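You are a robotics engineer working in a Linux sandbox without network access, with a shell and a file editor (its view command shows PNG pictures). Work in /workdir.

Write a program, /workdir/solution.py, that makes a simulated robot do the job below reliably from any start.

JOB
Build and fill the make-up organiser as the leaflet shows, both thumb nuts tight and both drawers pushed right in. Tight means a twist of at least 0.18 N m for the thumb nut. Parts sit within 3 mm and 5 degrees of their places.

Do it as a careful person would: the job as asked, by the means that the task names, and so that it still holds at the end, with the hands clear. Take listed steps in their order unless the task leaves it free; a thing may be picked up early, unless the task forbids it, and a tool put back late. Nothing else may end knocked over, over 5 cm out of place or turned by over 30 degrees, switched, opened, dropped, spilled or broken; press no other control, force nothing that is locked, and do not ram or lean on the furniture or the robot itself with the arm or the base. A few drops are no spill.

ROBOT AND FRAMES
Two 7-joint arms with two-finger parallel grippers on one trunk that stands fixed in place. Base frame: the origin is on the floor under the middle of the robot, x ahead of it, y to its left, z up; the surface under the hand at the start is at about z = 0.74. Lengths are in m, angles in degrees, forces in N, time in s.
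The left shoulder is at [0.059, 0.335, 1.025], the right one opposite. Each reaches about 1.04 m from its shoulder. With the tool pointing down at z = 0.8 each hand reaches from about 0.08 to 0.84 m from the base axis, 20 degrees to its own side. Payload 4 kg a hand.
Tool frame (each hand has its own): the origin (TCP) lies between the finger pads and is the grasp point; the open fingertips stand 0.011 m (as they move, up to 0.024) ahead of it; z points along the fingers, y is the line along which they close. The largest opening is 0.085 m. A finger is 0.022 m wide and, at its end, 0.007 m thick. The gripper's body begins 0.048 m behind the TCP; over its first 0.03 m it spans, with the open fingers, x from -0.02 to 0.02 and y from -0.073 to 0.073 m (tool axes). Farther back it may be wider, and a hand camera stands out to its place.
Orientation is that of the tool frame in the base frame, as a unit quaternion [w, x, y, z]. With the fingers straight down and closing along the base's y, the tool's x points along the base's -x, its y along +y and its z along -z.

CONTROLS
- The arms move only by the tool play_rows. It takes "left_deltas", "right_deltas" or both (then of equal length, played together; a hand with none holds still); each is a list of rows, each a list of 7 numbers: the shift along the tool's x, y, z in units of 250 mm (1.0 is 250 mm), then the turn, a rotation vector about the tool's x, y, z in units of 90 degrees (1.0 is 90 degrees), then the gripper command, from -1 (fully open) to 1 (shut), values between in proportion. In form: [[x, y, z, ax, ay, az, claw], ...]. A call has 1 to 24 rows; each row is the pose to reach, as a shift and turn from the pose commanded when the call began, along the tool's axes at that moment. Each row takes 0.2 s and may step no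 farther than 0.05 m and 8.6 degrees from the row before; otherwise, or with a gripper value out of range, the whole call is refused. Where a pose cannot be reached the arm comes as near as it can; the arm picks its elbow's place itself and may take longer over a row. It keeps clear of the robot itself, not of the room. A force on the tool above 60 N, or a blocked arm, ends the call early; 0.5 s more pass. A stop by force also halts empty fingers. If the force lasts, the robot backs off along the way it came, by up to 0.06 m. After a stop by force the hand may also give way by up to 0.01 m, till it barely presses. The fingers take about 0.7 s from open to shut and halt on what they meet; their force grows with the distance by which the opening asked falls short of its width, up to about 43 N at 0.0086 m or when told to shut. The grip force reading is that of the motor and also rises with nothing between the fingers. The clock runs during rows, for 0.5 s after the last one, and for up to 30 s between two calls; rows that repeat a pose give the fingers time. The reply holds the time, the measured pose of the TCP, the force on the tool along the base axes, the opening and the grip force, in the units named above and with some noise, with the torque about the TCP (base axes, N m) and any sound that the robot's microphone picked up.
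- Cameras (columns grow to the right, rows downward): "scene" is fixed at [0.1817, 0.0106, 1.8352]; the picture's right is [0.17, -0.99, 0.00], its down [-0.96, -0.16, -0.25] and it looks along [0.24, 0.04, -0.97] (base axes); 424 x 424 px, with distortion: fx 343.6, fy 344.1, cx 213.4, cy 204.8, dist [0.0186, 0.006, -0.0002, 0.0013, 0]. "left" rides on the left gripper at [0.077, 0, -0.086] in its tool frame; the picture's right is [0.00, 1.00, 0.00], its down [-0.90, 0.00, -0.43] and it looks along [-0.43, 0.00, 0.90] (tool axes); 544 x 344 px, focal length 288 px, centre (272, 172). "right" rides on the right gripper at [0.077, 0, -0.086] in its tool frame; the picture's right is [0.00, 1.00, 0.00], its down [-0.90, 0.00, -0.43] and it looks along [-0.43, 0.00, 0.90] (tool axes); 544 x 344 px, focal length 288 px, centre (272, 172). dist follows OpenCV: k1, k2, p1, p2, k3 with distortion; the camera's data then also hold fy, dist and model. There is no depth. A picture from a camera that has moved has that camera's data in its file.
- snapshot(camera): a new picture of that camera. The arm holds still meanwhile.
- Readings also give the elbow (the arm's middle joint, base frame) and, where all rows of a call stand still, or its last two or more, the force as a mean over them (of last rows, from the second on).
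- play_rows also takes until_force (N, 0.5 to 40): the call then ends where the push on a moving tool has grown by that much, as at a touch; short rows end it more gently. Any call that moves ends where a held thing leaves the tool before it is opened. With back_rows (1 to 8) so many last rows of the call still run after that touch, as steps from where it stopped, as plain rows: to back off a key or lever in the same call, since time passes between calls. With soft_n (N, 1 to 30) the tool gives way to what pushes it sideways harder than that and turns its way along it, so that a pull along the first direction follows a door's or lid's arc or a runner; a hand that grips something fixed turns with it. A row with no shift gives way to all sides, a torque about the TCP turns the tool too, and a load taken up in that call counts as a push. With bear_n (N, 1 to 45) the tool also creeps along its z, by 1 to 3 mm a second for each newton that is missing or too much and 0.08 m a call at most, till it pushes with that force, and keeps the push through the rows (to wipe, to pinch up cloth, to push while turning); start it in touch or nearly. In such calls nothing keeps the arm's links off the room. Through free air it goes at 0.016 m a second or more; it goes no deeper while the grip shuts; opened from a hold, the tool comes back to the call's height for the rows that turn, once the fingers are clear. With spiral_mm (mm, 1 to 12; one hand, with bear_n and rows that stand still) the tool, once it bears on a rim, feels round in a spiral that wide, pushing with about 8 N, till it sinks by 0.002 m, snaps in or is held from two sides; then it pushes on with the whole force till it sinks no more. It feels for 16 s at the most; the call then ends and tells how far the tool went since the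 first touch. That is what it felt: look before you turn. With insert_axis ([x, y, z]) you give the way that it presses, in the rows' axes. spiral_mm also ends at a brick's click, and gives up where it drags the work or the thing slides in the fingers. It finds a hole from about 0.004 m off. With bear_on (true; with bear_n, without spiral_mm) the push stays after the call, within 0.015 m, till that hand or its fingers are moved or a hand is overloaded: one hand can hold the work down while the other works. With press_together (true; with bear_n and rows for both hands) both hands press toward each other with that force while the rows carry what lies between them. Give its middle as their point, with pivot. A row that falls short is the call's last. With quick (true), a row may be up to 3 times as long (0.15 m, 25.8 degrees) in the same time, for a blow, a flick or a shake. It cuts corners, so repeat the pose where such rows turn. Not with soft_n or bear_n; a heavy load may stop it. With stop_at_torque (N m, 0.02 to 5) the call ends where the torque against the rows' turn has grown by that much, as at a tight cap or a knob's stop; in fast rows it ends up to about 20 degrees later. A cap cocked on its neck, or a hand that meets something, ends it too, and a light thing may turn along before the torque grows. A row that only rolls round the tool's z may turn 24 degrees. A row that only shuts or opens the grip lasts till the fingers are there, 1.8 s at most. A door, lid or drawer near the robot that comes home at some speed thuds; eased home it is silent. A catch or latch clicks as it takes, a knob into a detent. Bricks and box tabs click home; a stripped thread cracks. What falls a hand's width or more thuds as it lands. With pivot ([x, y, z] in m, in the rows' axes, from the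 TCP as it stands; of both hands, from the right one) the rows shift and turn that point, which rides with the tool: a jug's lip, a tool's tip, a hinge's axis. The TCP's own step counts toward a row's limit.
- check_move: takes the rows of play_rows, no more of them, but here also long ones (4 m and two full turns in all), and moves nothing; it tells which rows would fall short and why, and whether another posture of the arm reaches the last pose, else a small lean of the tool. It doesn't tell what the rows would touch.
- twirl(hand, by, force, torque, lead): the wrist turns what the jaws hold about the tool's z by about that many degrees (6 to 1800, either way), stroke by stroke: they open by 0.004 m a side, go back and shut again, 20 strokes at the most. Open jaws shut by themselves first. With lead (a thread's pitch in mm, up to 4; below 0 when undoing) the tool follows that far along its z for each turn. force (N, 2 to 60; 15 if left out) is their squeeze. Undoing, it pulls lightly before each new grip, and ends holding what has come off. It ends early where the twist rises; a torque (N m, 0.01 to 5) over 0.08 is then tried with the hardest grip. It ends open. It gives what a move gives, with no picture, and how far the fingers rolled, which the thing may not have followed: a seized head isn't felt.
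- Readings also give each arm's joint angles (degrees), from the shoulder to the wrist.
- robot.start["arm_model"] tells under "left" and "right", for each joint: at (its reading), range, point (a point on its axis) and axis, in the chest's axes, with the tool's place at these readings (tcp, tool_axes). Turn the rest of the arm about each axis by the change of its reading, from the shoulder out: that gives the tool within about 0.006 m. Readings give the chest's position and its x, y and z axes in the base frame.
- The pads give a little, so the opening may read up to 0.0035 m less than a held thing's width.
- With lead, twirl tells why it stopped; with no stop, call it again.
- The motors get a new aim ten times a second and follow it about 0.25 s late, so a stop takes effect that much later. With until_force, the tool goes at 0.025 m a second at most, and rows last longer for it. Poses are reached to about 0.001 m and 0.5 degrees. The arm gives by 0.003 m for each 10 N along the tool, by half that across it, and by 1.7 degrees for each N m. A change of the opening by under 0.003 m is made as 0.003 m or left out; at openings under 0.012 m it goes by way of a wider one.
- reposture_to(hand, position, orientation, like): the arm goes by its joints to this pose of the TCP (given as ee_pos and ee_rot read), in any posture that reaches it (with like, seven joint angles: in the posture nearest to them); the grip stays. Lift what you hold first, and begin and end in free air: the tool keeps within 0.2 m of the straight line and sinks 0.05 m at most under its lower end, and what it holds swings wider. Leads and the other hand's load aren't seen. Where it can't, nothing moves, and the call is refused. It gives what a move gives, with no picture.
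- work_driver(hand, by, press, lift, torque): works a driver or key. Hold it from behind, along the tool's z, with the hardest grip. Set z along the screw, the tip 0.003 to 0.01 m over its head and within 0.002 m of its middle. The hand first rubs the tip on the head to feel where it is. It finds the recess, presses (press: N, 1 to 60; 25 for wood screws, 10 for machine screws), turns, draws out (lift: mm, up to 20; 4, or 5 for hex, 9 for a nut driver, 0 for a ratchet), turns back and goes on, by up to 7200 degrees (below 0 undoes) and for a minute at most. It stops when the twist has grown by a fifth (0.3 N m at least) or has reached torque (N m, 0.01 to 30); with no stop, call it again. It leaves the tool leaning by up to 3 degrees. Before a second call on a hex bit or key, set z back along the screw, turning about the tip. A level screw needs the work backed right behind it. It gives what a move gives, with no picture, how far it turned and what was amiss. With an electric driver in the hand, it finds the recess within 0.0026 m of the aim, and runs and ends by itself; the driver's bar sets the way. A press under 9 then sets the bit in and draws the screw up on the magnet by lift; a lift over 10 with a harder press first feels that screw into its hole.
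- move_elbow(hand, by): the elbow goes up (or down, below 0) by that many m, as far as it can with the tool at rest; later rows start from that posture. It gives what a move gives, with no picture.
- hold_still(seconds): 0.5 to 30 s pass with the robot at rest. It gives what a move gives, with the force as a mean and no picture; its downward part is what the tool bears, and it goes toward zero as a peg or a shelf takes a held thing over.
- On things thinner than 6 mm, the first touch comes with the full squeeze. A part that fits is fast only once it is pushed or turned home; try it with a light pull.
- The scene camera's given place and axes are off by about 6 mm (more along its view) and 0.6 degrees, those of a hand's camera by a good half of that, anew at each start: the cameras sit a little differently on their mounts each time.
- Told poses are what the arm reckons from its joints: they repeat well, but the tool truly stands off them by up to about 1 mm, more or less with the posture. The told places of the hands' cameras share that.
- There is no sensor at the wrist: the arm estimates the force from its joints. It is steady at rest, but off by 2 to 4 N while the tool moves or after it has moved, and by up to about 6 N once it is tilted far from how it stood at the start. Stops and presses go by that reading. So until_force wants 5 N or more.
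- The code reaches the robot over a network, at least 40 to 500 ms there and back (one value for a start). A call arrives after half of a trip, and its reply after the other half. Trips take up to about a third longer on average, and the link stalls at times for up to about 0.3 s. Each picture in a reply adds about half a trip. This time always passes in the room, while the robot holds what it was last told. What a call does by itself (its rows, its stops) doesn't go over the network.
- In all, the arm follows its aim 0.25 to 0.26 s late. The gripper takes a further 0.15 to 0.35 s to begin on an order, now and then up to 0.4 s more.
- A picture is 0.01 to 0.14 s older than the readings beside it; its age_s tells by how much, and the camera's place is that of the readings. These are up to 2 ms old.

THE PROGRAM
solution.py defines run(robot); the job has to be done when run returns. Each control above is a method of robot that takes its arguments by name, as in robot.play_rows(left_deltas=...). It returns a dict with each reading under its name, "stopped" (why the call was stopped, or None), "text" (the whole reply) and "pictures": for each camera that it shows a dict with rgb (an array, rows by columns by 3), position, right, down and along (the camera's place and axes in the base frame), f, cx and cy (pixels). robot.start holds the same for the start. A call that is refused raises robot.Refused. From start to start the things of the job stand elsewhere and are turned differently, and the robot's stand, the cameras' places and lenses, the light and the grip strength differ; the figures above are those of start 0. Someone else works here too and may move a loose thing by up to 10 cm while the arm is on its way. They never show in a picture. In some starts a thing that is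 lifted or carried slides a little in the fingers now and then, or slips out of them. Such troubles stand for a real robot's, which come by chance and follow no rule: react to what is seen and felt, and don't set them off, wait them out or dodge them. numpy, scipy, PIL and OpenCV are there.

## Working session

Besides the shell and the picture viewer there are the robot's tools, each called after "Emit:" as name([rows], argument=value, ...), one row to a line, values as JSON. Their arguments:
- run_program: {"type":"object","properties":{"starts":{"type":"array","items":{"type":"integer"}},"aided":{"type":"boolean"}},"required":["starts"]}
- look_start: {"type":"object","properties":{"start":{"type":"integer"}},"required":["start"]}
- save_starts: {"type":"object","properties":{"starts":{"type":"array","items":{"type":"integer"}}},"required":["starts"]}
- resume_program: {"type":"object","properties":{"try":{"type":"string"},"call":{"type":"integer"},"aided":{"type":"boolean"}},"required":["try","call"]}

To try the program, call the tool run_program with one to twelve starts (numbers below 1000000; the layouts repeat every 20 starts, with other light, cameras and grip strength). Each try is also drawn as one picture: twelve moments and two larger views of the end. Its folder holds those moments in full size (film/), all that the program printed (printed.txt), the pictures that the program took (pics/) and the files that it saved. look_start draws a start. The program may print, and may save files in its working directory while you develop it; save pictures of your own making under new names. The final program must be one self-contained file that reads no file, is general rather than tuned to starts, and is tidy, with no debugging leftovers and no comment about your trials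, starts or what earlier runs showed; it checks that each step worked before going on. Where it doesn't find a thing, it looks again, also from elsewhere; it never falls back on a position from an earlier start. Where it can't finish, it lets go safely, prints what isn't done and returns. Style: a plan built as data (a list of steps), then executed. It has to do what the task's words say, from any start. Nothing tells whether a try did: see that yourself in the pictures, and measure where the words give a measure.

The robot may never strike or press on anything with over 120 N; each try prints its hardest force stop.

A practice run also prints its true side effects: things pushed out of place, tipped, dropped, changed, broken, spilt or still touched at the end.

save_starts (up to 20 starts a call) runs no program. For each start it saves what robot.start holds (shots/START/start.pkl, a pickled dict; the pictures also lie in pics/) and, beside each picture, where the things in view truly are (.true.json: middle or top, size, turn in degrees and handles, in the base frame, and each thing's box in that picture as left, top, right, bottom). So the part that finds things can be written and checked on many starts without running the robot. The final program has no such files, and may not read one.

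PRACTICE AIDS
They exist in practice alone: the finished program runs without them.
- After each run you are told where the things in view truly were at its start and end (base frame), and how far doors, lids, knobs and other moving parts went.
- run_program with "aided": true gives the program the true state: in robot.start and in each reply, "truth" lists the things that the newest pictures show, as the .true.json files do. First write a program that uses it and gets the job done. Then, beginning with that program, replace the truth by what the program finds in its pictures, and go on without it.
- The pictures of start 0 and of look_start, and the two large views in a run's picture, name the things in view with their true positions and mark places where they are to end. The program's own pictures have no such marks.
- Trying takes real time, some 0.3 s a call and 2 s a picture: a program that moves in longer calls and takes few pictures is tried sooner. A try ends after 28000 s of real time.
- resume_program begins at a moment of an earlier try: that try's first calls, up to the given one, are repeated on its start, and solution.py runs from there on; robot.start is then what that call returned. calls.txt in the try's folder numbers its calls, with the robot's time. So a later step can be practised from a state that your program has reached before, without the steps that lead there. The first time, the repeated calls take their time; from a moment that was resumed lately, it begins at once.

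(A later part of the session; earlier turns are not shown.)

```bash
cd /workdir && sed -n 720,1240p solution.py
```

```text
    thing.pose = pose
    return gone


def seems_gone(thing, view, scene):
    """Whether a view should show a thing plainly but has few of its edges."""
    sighting = Sighting(thing, view, scene)
    if len(sighting.points) < 0.3 * len(thing.shape.points) or sighting.local[:, 2].mean() > 0.55:
        return False
    sighting.search(2.5)
    return (sighting.strength > 0).mean() < 0.25


# ---------------------------------------------------------------- moving the robot

SHORT = "it fell short"
LANDING = spread(0.35, 0.35, 0.35, 0.2, 0.2, 0.2)
AIM_DRIFT = spread(0.1, 0.1, 0.1, 0.03, 0.03, 0.03)


class Trouble(Exception):
    """A step didn't go as it should."""


class Rig:
    """The robot's newest readings, its arms and the calibration of the hand cameras."""

    def __init__(self, robot):
        self.robot = robot
        self.readings = robot.start
        self.mounts = {hand: CAMERA_MOUNT.copy() for hand in HANDS}
        self.arms = {hand: Arm(self, hand) for hand in HANDS}

    def call(self, control, **arguments):
        try:
            self.readings = getattr(self.robot, control)(**arguments)
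        except self.robot.Refused as refusal:
            raise Trouble(f"{control} was refused: {refusal}")
        return self.readings

    def tools(self):
        return {hand: arm.pose() for hand, arm in self.arms.items()}

    def gaps(self):
        return {hand: arm.gap() for hand, arm in self.arms.items()}

    def look(self, *hands):
        """Pictures of these hands' cameras, once the arms are at rest."""
        self.call("hold_still", seconds=0.5)
        pictures = {hand: self.robot.snapshot(camera=hand)["pictures"][hand] for hand in hands}
        tools = self.tools()
        for hand, picture in pictures.items():
            axes = Rotation.from_matrix(np.array([picture["right"], picture["down"], picture["along"]]).T)
            tools[hand] = frame(picture["position"], axes.as_matrix()) @ inv(CAMERA_MOUNT)
            self.arms[hand].note_pictured(tools[hand])
        views = [View(pictures[hand], hand, tools, self.gaps(), self.mounts) for hand in hands]
        return views


class Arm:
    """One arm. Poses are those of the TCP, in the frame in which its camera's places are told.

    Rows count from the pose last commanded, which the robot doesn't tell. `aim` is an estimate of it,
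    and `doubt` its covariance; each landing in free air improves it.
    """

    def __init__(self, rig, hand):
        self.rig, self.hand = rig, hand
        self.offset = np.zeros(3)
        self.claw = -1.0
        self.aim_anew()

    def reading(self, name):
        return self.rig.readings[f"{self.hand}_{name}"]

    def told(self):
        w, x, y, z = self.reading("ee_rot")
        return frame(self.reading("ee_pos"), Rotation.from_quat([x, y, z, w]).as_matrix())

    def pose(self):
        return shift(*self.offset) @ self.told()

    def aimed(self):
        return shift(*self.offset) @ self.aim

    def gap(self):
        return self.reading("finger_gap")

    def wound_up(self):
        """Whether the upper arm has rolled so far that the shoulder may run into its stop."""
        return abs(self.reading("joint angles")[2]) > 95

    def note_pictured(self, tool):
        self.offset = tool[:3, 3] - self.told()[:3, 3]

    def aim_anew(self):
        self.aim, self.doubt = self.told(), np.diag(spread(2, 2, 2, 0.5, 0.5, 0.5) ** 2)

    def aim_at(self, pose):
        back = inv(pose) @ self.aim
        carry = np.kron(np.eye(2), back[:3, :3])
        carry[:3, 3:] = np.cross(back[:3, 3], back[:3, :3].T).T
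        self.aim, self.doubt = pose, carry @ self.doubt @ carry.T + np.diag(AIM_DRIFT ** 2)

    def note_landed(self):
        gain = self.doubt @ inv(self.doubt + np.diag(LANDING ** 2))
        self.aim = self.aim @ from_vector(gain @ to_vector(inv(self.aim) @ self.told()))
        self.doubt = self.doubt - gain @ self.doubt

    def play(self, poses, free=True, **options):
        """Play poses as rows; `free` says that the last one is in free air. Gives why it was stopped, if it was."""
        while len(poses):
            rows, poses = shift(*-self.offset) @ np.array(poses[:20]), poses[20:]
            steps = [to_vector(inv(self.aim) @ pose) for pose in rows]
            deltas = [[float(value) for value in (*step[:3] / 0.25, *step[3:] / (np.pi / 2), self.claw)] for step in steps]
            stopped = self.rig.call("play_rows", **{self.hand + "_deltas": deltas}, **options)["stopped"]
            self.aim_at(rows[-1])
            distance, angle = apart(self.aim, self.told())
            if stopped or free and (distance > 0.004 or angle > 2):
                self.aim_anew()
                return stopped or SHORT
        if free:
            self.note_landed()
        return None

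    def follow(self, poses, **options):
        """Play poses through free air. Tells whether the arm got to the last one."""
        stopped = self.play(poses, **options)
        if stopped not in (None, SHORT):
            raise Trouble(f"the {self.hand} arm was stopped: {stopped}")
        return stopped is None

    def go(self, target):
        """Go slowly and straight to a pose close by, with nothing to be met on the way."""
        if not any(self.follow(between(self.aimed(), target, 0.01), until_force=20) for _ in range(3)):
            raise Trouble(f"the {self.hand} arm didn't get where it should")

    def feel(self, target, force=5, pace=0.003):
        """Go straight to a pose, or till the push has grown by `force`. Tells whether something was met."""
        return self.play(between(self.aimed(), target, pace), free=False, until_force=force) is not None

    def spiral(self, force, width):
        """Push down with this force and feel round for an opening; the tool stays where that takes it."""
        down = [float(value) for value in -self.aim[2, :3]]
        self.play([self.aimed()] * 3, free=False, bear_n=force, insert_axis=down, spiral_mm=width)
        self.aim_anew()

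    def twirl(self, degrees, **options):
        """Turn what the jaws hold, stroke by stroke. Gives why it stopped, if it did."""
        stopped = self.rig.call("twirl", hand=self.hand, by=degrees, **options)["stopped"]
        self.claw = 1 - 2 * self.gap() / OPENING
        self.aim_anew()
        return stopped

    def raise_elbow(self):
        self.rig.call("move_elbow", hand=self.hand, by=0.3)
        self.aim_anew()

    def swing(self, target, joints):
        """Go to a pose by the joints, ending in the posture nearest to `joints`."""
        told = shift(*-self.offset) @ target
        x, y, z, w = Rotation.from_matrix(told[:3, :3]).as_quat()
        stopped = self.rig.call("reposture_to", hand=self.hand, position=told[:3, 3].tolist(),
                                orientation=[float(w), float(x), float(y), float(z)], like=joints)["stopped"]
        self.aim_anew()
        if stopped:
            raise Trouble(f"the {self.hand} arm didn't get where it should: {stopped}")

    def jaws(self, gap):
        claw = float(np.clip(1 - 2 * gap / OPENING, -1, 1))
        if claw != self.claw:
            self.claw = claw
            self.play([self.aimed()], free=False)


# ---------------------------------------------------------------- finding parts on the table

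# Ranges of hue (degrees), saturation and brightness, all against the table's grey.
COLOURS = {"pine": ((55, 75), (0.11, 0.40), (1.0, 9)), "oak": ((52, 72), (0.14, 0.42), (0.35, 1.7)),
           "cherry": ((41, 57), (0.12, 0.38), (0.7, 9)), "pink": ((5, 43), (0.07, 0.32), (0.5, 9)),
           "green": ((140, 215), (0.04, 0.4), (0.3, 9)), "purple": ((262, 318), (0.06, 0.5), (0.2, 9)),
           "gold": ((60, 95), (0.15, 0.8), (0.3, 9)), "brass": ((67, 95), (0.27, 0.8), (0.3, 9)),
           "red": ((15, 37), (0.30, 2), (0.5, 9)),
           "orange": ((43, 60), (0.28, 0.8), (0.6, 9)), "white": ((-20, 380), (-1, 0.11), (1.3, 9)),
           "black": ((-20, 380), (-1, 0.2), (-1, 0.72))}
GOLD_END = 0.030
SHADOWY = 0.25


def within(values, limits, softness):
    return np.clip(np.minimum(values - limits[0], limits[1] - values) / softness + 0.5, 0, 1)


def silhouette(view, pose, shape, mask, near=0.02):
    """Clear the mask where a shape stands in the view."""
    for box in shape.boxes:
        local = apply(inv(view.camera()) @ pose, np.stack(np.meshgrid(*box), -1).reshape(-1, 3))
        ahead, behind = local[local[:, 2] > near], local[local[:, 2] <= near]
        cuts = [a + (b - a) * (a[2] - near) / (a[2] - b[2]) for a in ahead for b in behind]
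        if len(ahead):
            corners = np.round(view.pixels(np.vstack([ahead] + cuts))).astype(np.int32)
            cv2.fillConvexPoly(mask, cv2.convexHull(corners), 0)


class Evidence:
    """What a view tells about things that aren't known yet: colours and edges where nothing known stands."""

    def __init__(self, view, known):
        self.view = view
        self.open = np.ones(view.rgb.shape[:2], np.uint8)
        for hand in HANDS:
            silhouette(view, view.tools[hand], view.grippers[hand], self.open)
        for thing in known:
            silhouette(view, thing.placed(view.tools), thing.shape, self.open)
        self.open = cv2.erode(self.open, np.ones((5, 5)), borderValue=0)
        pixels = view.smooth[::4, ::4].reshape(-1, 3) + 1
        level = pixels.mean(1)
        greys = pixels[(np.abs(pixels / level[:, None] - 1).max(1) < 0.2) & (level > 50) & (level < 170)]
        red, green, blue = np.moveaxis(view.smooth / (np.median(greys, 0) if len(greys) else 95.0), 2, 0)
        across, up = red - green, (red + green - 2 * blue) / np.sqrt(3)
        self.hue = np.degrees(np.arctan2(up, across)) % 360
        self.saturation = np.hypot(across, up) / (red + green + blue + 0.1)
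        self.brightness = np.maximum(np.maximum(red, green), blue)
        tone = np.sqrt(view.smooth + 15)
        along_x, along_y = (cv2.Sobel(tone, cv2.CV_32F, *order) / 8 for order in ((1, 0), (0, 1)))
        self.tensor = cv2.GaussianBlur(np.dstack([(along_x ** 2).sum(2), (along_x * along_y).sum(2),
                                                  (along_y ** 2).sum(2)]), (0, 0), 1.0)

    def likeness(self, colour):
        hue, saturation, brightness = COLOURS[colour]
        around = 1
        if colour == "black":
            around = np.where(self.open, np.minimum(self.brightness, 1.2), 0.85).astype(np.float32)
            around = cv2.morphologyEx(around, cv2.MORPH_CLOSE, np.ones((25, 25))) + 0.01
        return (within(self.hue, hue, 6) * within(self.saturation, saturation, 0.04)
                * within(self.brightness / around, brightness, 0.2) * self.open).astype(np.float32)


def paints(thing, count, random):
    """Points on a thing, and the colour of each."""
    points = thing.shape.surface(0.004)
    if thing.kind == "wall" and thing.holder:
        points = points[points[:, 2] > np.where(points[:, 1] < -0.002, DECK_Z - 1, WALL_TOP - 1) * MM]
    if thing.kind == "leaflet":
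        points = points[(points[:, 1] == 0) & (points[:, 2] < 0.12)]
    gold = (thing.kind == "lipstick") & (points[:, 2] < GOLD_END)
    gold |= (thing.kind == "drawer") & (points[:, 1] < -DRAWER[1] / 2 * MM - 0.004)
    chance = np.where(gold, 0.25 / max(gold.sum(), 1), 0.75 / (~gold).sum())
    drawn = random.choice(len(points), count, p=chance / chance.sum())
    return points[drawn], np.where(gold[drawn], "gold", thing.colour)


class Template:
    """A thing and its riders at rest on the table: coloured points, edge points and a ring around them.

    Its places are rows of x, y, yaw, the height of its lowest point, and tilts about x and y (m and radians).
    """

    def __init__(self, thing, riders, rest, random):
        family = [(thing, rest)] + [(rider, rest @ rider.pose) for rider in riders]
        painted = [paints(member, 64 // len(family), random) if member.colour else (np.zeros((0, 3)), [])
                   for member, _ in family]
        self.points = np.vstack([apply(pose, points) for (_, pose), (points, _) in zip(family, painted)])
        self.colours = np.concatenate([colours for _, colours in painted])
        edges = np.vstack([np.c_[apply(pose, member.shape.points), member.shape.tangents @ pose[:3, :3].T]
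                           for member, pose in family])
        edges = edges[random.choice(len(edges), 80)]
        self.edges, self.tangents = edges[:, :3], edges[:, 3:]
        corners = np.vstack([apply(pose, member.shape.surface(0.02)) for member, pose in family])
        self.low, self.high = corners.min(0), corners.max(0)
        low, high = self.low - 0.012, self.high + 0.012
        self.reach = np.linalg.norm(high[:2] - low[:2]) / 2
        self.ring = np.array([(*(low + (high - low) * share)[:2], 0) for t in np.arange(6) / 6
                              for share in ((t, 0, 0), (1, t, 0), (1 - t, 1, 0), (0, 1 - t, 0))])

    def poses(self, places):
        poses = np.tile(np.eye(4), (len(places), 1, 1))
        poses[:, :3, :3] = Rotation.from_euler("zxy", places[:, (2, 4, 5)]).as_matrix()
        lowest = np.minimum(poses[:, 2, :3] * self.low, poses[:, 2, :3] * self.high).sum(1) - self.low[2]
        poses[:, :3, 3] = np.c_[places[:, :2], TABLE + np.abs(places[:, 3]) - lowest]
        return poses

    def rate(self, places, layers, edges):
        """How well the template fits at each place."""
        poses = self.poses(places)
        sums, weights = np.zeros((3, len(places))), np.zeros((3, len(places)))
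        for evidence, likeness in layers:
            view, known = evidence.view, evidence.open.astype(np.float32)
            relative = (inv(view.camera()) @ poses)[:, :3].astype(np.float32)
            origins = relative[:, :, 3]
            near = view.inside(view.pixels(origins), -view.focal * self.reach / np.maximum(origins[:, 2:], 0.05))
            if not near.any():
                continue
            relative = relative[near]

            def seen(points):
                local = relative @ np.c_[points, np.ones(len(points))].T.astype(np.float32)
                return view.pixels(local.transpose(0, 2, 1)).astype(np.float32)

            def read(image, pixels):
                return cv2.remap(image, pixels, None, cv2.INTER_LINEAR)

            inner, ring = seen(self.points), seen(self.ring)
            ring[self.shadowed(-np.einsum("nij,ni->nj", relative[:, :, :3], relative[:, :, 3]))] = -9
            for colour, image in likeness.items():
                sums[0, near] += read(image, inner[:, self.colours == colour]).sum(1) / len(self.points)
            sums[1, near] += np.max([read(image, ring) * (SHADOWY if colour == "black" else 1)
                                     for colour, image in likeness.items()], 0).mean(1)
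            weights[0, near] += read(known, inner).mean(1)
            weights[1, near] += read(known, ring).mean(1)
            if edges:
                at = seen(self.edges)
                dx, dy = np.moveaxis(unit(seen(self.edges + 0.001 * self.tangents) - at), 2, 0)
                xx, xy, yy = np.moveaxis(read(evidence.tensor, at), 2, 0)
                across = xx * dy * dy - 2 * xy * dx * dy + yy * dx * dx
                counted = read(known, at)
                sums[2, near] += (np.maximum(2 * across - xx - yy, 0) / (xx + yy + 0.03) * counted).mean(1)
                weights[2, near] += counted.mean(1)
        colour, spill, edge = sums / (weights + [[0.8], [0.05], [0.4]])
        return (colour - spill) * (0.2 + edge if edges else 1)

    def shadowed(self, eyes):
        """Which of the ring's points the thing itself may hide from each eye."""
        ray = eyes[:, None, :2] - self.ring[:, :2] + 1e-9
        first, second = ((side[:2] - self.ring[:, :2]) / ray for side in (self.low, self.high))
        enter, leave = np.minimum(first, second).max(2), np.maximum(first, second).min(2)
        return (leave > np.maximum(enter, 0)) & (enter * eyes[:, 2:] < self.high[2])

    def guesses(self, layers, count, tumbled, random):
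        """Places at which some point of the template lies on a pixel of its colour."""
        places = []
        for evidence, likeness in layers:
            camera = evidence.view.camera()
            for colour, image in likeness.items():
                blobs = (image > 0.4).astype(np.uint8)
                _, labels, sizes, _ = cv2.connectedComponentsWithStats(blobs)
                rows, columns = np.nonzero(blobs & (sizes[labels, 4] > 8))
                if not len(rows):
                    continue
                chance = sizes[labels[rows, columns], 4] ** -0.6
                drawn = random.choice(len(rows), count // len(layers) // len(likeness), p=chance / chance.sum())
                rays = np.c_[(np.c_[columns, rows][drawn] - evidence.view.centre) / evidence.view.focal, np.ones(len(drawn))]
                rays = rays @ camera[:3, :3].T
                drafts = random.normal(0, 1, (len(drawn), 6)) * (0, 0, 100, *np.multiply(tumbled, (0.03, 0.9, 0.9)))
                points = np.c_[random.choice(self.points[self.colours == colour], len(drawn)), np.ones(len(drawn))]
                points = np.einsum("nij,nj->ni", self.poses(drafts), points)
                hits = camera[:3, 3] + rays * (points[:, 2:3] - camera[2, 3]) / np.minimum(rays[:, 2:], -0.05)
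                places.append(np.c_[hits[:, :2] - points[:, :2], drafts[:, 2:]])
        return np.vstack(places + [np.zeros((0, 6))])

    def search(self, layers, allowed, tumbled, random):
        """The likeliest poses with their ratings, found by scattering ever less around the best so far."""
        places = self.guesses(layers, 40000, tumbled, random)
        places = random.permutation(places[allowed(places)])[:8000]
        if not len(places):
            return []
        scale = np.array([1, 1, 1 / self.reach, 1, 1.5 / self.reach, 1.5 / self.reach])
        stages = 24 if tumbled else 10
        for stage, scatter in enumerate(np.geomspace(0.25 * self.reach, 0.001, stages)):
            ratings, best = self.rate(places, layers, stage >= 0.2 * stages), []
            ratings[~allowed(places)] = -1
            while len(best) < (40 if stage < 0.4 * stages else 10) and ratings.max() > -1:
                best.append((ratings.max(), places[ratings.argmax()]))
                away = places - best[-1][1]
                away[:, 2] = wrap(away[:, 2], 2 * np.pi)
                ratings[np.linalg.norm(away / scale, axis=1) < 0.004 + 0.2 * self.reach] = -1
            places = np.array([place for _, place in best])
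            young = np.repeat(places, 50 if tumbled else 25, 0)
            young += random.normal(0, scatter, young.shape) * scale * (1, 1, 1, tumbled, tumbled, tumbled)
            places = np.vstack([places, places + (0, 0, np.pi, 0, 0, 0), young])
        return [(rating, self.poses(place[None])[0]) for rating, place in best]


def rests_of(kind):
    """The ways in which a thing may stand or lie on the table, its usual one first."""
    turns = {"wall": [("y", 90), ("y", -90)], "mirror": [("x", 90), ("x", -90)], "divider": [("x", 90)],
             "nut": [("x", 0), ("x", 180), ("x", 90)], "lipstick": [("x", 0), ("x", 90)], "cup": [("x", 0), ("x", 90), ("y", 90)],
             "drawer": [("x", 0), ("x", 180), ("x", -90), ("y", 90), ("y", -90)]}.get(kind, [("x", 0)])
    surfaces = [apply(turn(*each), SHAPES[kind].surface()) for each in turns]
    rests = [shift(*-points.mean(0)[:2], -points[:, 2].min()) @ turn(*each) for each, points in zip(turns, surfaces)]
    return {"base": [at(0, 0, BASE_TOP)], "deck": [at(0, 0, 11)] + rests, "leaflet": [turn("x", -28)]}.get(kind, rests)


def vacant(points, things):
    """Which of these places on the table (x, y) aren't taken by one of the things."""
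    free = np.ones(len(points), bool)
    for thing in things:
        local = apply(inv(thing.placed()), np.c_[points, np.full(len(points), TABLE + 0.01)])
        free &= ~((local[:, :2] > thing.shape.low[:2] - 0.006) & (local[:, :2] < thing.shape.high[:2] + 0.006)
                  & (np.abs(local[:, 2:]) < 0.2)).all(1)
    return free


def unlikeliness(thing, others):
    """A penalty for a pose that reaches into the table or into one of the others, or that touches none of them."""
    bodies = [(TABLE_TOP, shift(z=TABLE))] + [(other.shape, other.placed()) for other in others]
    gap = min(separation(thing.shape, thing.pose[None], *body)[0] for body in bodies)
    return np.clip(50 * abs(gap) - 0.15, 0, 0.3)


def locate(thing, riders, rests, views, known, allowed, tumbled=False, seed=0):
    """Put a thing where the views show it best. Gives how sure that is: colour rating and share of edges.

    A tumbled thing may lie tilted, and on top of others.
    """
    random = np.random.default_rng(seed)
    masks = [other for other in known if not tumbled or other.kind in ("leaflet", "lipstick") or other.colour == thing.colour]
    evidences = [Evidence(view, masks) for view in views]
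    colours = {"gold", *(member.colour for member in [thing] + riders)}
    likeness = [{colour: evidence.likeness("brass" if tumbled and colour == "gold" else colour) for colour in colours}
                for evidence in evidences]
    standing = [other for other in known if other.holder is None and not tumbled]
    options = []
    for rest in rests:
        template = Template(thing, riders, rest, random)
        layers = [(evidence, {colour: images[colour] for colour in sorted(set(template.colours))})
                  for evidence, images in zip(evidences, likeness)]
        found = template.search(layers, lambda places: allowed(places) & vacant(places[:, :2], standing), tumbled, random)
        options += [(rating * (1 if rest is rests[0] else 0.8), pose @ rest) for rating, pose in found]
    options.sort(key=lambda option: -option[0])
    results = [(0.0, 0.0, thing.pose)]
    for rating, pose in options[:6]:
        if rating > 0.5 * options[0][0] > 0:
            thing.holder, thing.pose = None, pose
            share = fit({thing: TUMBLED if tumbled else STANDING}, views, known + [thing] + riders, (4, 2.5, 1.5), riders=riders)[thing]
            results.append((rating, share - (unlikeliness(thing, known) if tumbled else 0), thing.pose))
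    rating, share, thing.pose = max(results, key=lambda result: result[0] * min(result[1], 0.75) ** 3)
    return rating, share


def relocate(thing, riders, last, views, known, allowed):
    """Find a thing that was last known at a pose: there or straight below, else on the table, else on top of others.

    Tells whether it was found.
    """
    scene, rests = known + [thing] + riders, rests_of(thing.kind)
    height = apply(last, thing.shape.corners)[:, 2].min() - TABLE if thing.kind in PARTS else 0
    starts = nearby(last) + [moved(last, -depth * UP) for depth in np.arange(0.003, height + 0.002, 0.003)]
    starts.sort(key=lambda start: -edge_share(thing, start, views, scene, 3))
    share = best_fit(thing, starts[:9], JOLTED if height > 0.003 else SLID, views, scene, riders=riders)
    outcomes = [(share * in_sight(thing, views, scene) - 0.1, thing.pose)]
    for seed, tumbled in enumerate([False] + [thing.kind in PARTS] * 4):
        if max(share for share, _ in outcomes) < 0.72:
            rating, share = locate(thing, riders, rests, views, known, allowed, tumbled, seed)
            outcomes.append((share * (rating > 0.17 and in_sight(thing, views, scene)) - 0.08 * tumbled, thing.pose))
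    share, thing.pose = max(outcomes, key=lambda outcome: outcome[0])
    return share > 0.55


def mouth_votes(tub, views, scene):
    """Above 0 where views show a bright rim at a tub's mouth or none at its bottom; below 0 where they show the opposite."""
    (width, depth, height), votes = TUBS[tub.kind], 0
    for view, (level, sign) in product(views, ((height, 1), (0, -1))):
        pose, eye = tub.placed(view.tools), view.camera()[:3, 3]
        rim, inside = (apply(pose, MM * np.vstack([np.linspace(*side, 10) for side in level_loop(
            0, 0, width - 2 * inset, depth - 2 * inset, level, 7 - inset)])) for inset in (1.3, 5.5))
        facing = sign * unit(eye - rim.mean(0)) @ pose[:3, 2]
        shown = view.inside(view.project(rim)) & ~hidden(inside, eye, view.blockers(scene, tub))
        if facing > 0.3 and shown.mean() > 0.4:
            tones = [np.log(sample(view.smooth, view.project(points[shown])).sum(1) + 30) for points in (rim, inside)]
            votes += sign * facing ** 2 * np.clip(8 * np.median(tones[0] - tones[1]) - 1.3, -1, 1)
    return votes


def glass_votes(mirror, views, scene):
    """Above 0 where views show the mirror panel's disc grey in front or pink behind; the glass may mirror pink, too."""
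    votes = 0
    for view in views:
        pose, eye = mirror.placed(view.tools), view.camera()[:3, 3]
        facing = unit(apply(pose, (0, 0, 0.12)) - eye) @ pose[:3, 1]
        disc = apply(pose, [(x * MM, -4 * MM * np.sign(facing), z * MM) for x, z in product(range(-28, 29, 8), range(98, 155, 8))])
        shown = view.inside(view.project(disc)) & ~hidden(disc, eye, view.blockers(scene, mirror))
        if abs(facing) > 0.25 and shown.mean() > 0.3:
            red, green, blue = sample(view.smooth, view.project(disc[shown])).T
            pinkness = np.median((red + blue - 2 * green) / (red + green + blue + 30))
            votes += facing * np.clip((0.1 - pinkness) / 0.02, -0.5, 2)
    return votes


def face_knob(drawer, views, scene):
    """Turn a drawer's pose half round where views show the gold of its knob at the back rather than in front."""
    votes = 0
    for view, sign in product(views, (1, -1)):
        eye = view.camera()[:3, 3]
        spots = apply(drawer.placed(view.tools) @ at(0, -sign * (DRAWER[1] + KNOB_LENGTH) / 2, KNOB_Z),
                      MM * np.array(list(product((-3, 3), repeat=3))))
        shown = view.inside(view.project(spots)) & ~hidden(spots + 0.014 * unit(eye - spots), eye, view.blockers(scene, drawer))
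        red, green, blue = sample(view.smooth, view.project(spots)).T
        votes += sign * (shown * np.clip(10 * (red - blue) / (red + green + blue + 30) - 1.8, -0.3, 1)).mean()
    if votes < -0.3:
        drawer.pose = drawer.pose @ turn("z", 180)


def edge_votes(thing, views, scene):
    """Grows with the number of a thing's edge points that the views show, and falls with those that they lack."""
    sightings = [sighting for sighting in (Sighting(thing, view, scene) for view in views) if len(sighting.points)]
    for sighting in sightings:
        sighting.search(round(3 * sighting.grain) / 2)
    return sum((1.4 * sighting.hits() - 0.4).sum() for sighting in sightings) / 12


def reversal(thing):
    """The change of pose that leaves a thing's outline as it is, but has it the wrong way round."""
    return turn("z", 180) if thing.kind == "mirror" else shift(z=thing.shape.high[2]) @ turn("y", 180)


def way_round_votes(thing, views, scene):
    """Above 0 where views show a thing the way round that it is taken to be; below -1 where they clearly don't."""
    pose, votes = thing.pose, []
    for start in (pose, pose @ reversal(thing)):
        best_fit(thing, nearby(start), JOLTED, views, scene)
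        votes.append({"mirror": glass_votes, "nut": edge_votes}.get(thing.kind, mouth_votes)(thing, views, scene))
    thing.pose = pose
    return votes[0] - votes[1]


# ---------------------------------------------------------------- ways to hold the parts

def box_gaps(boxes, poses, others):
    """The least gap between `boxes` at each of the poses and the boxes `others`; below 0 where they overlap."""
    own = poses[:, :3, :3].transpose(0, 2, 1)
```

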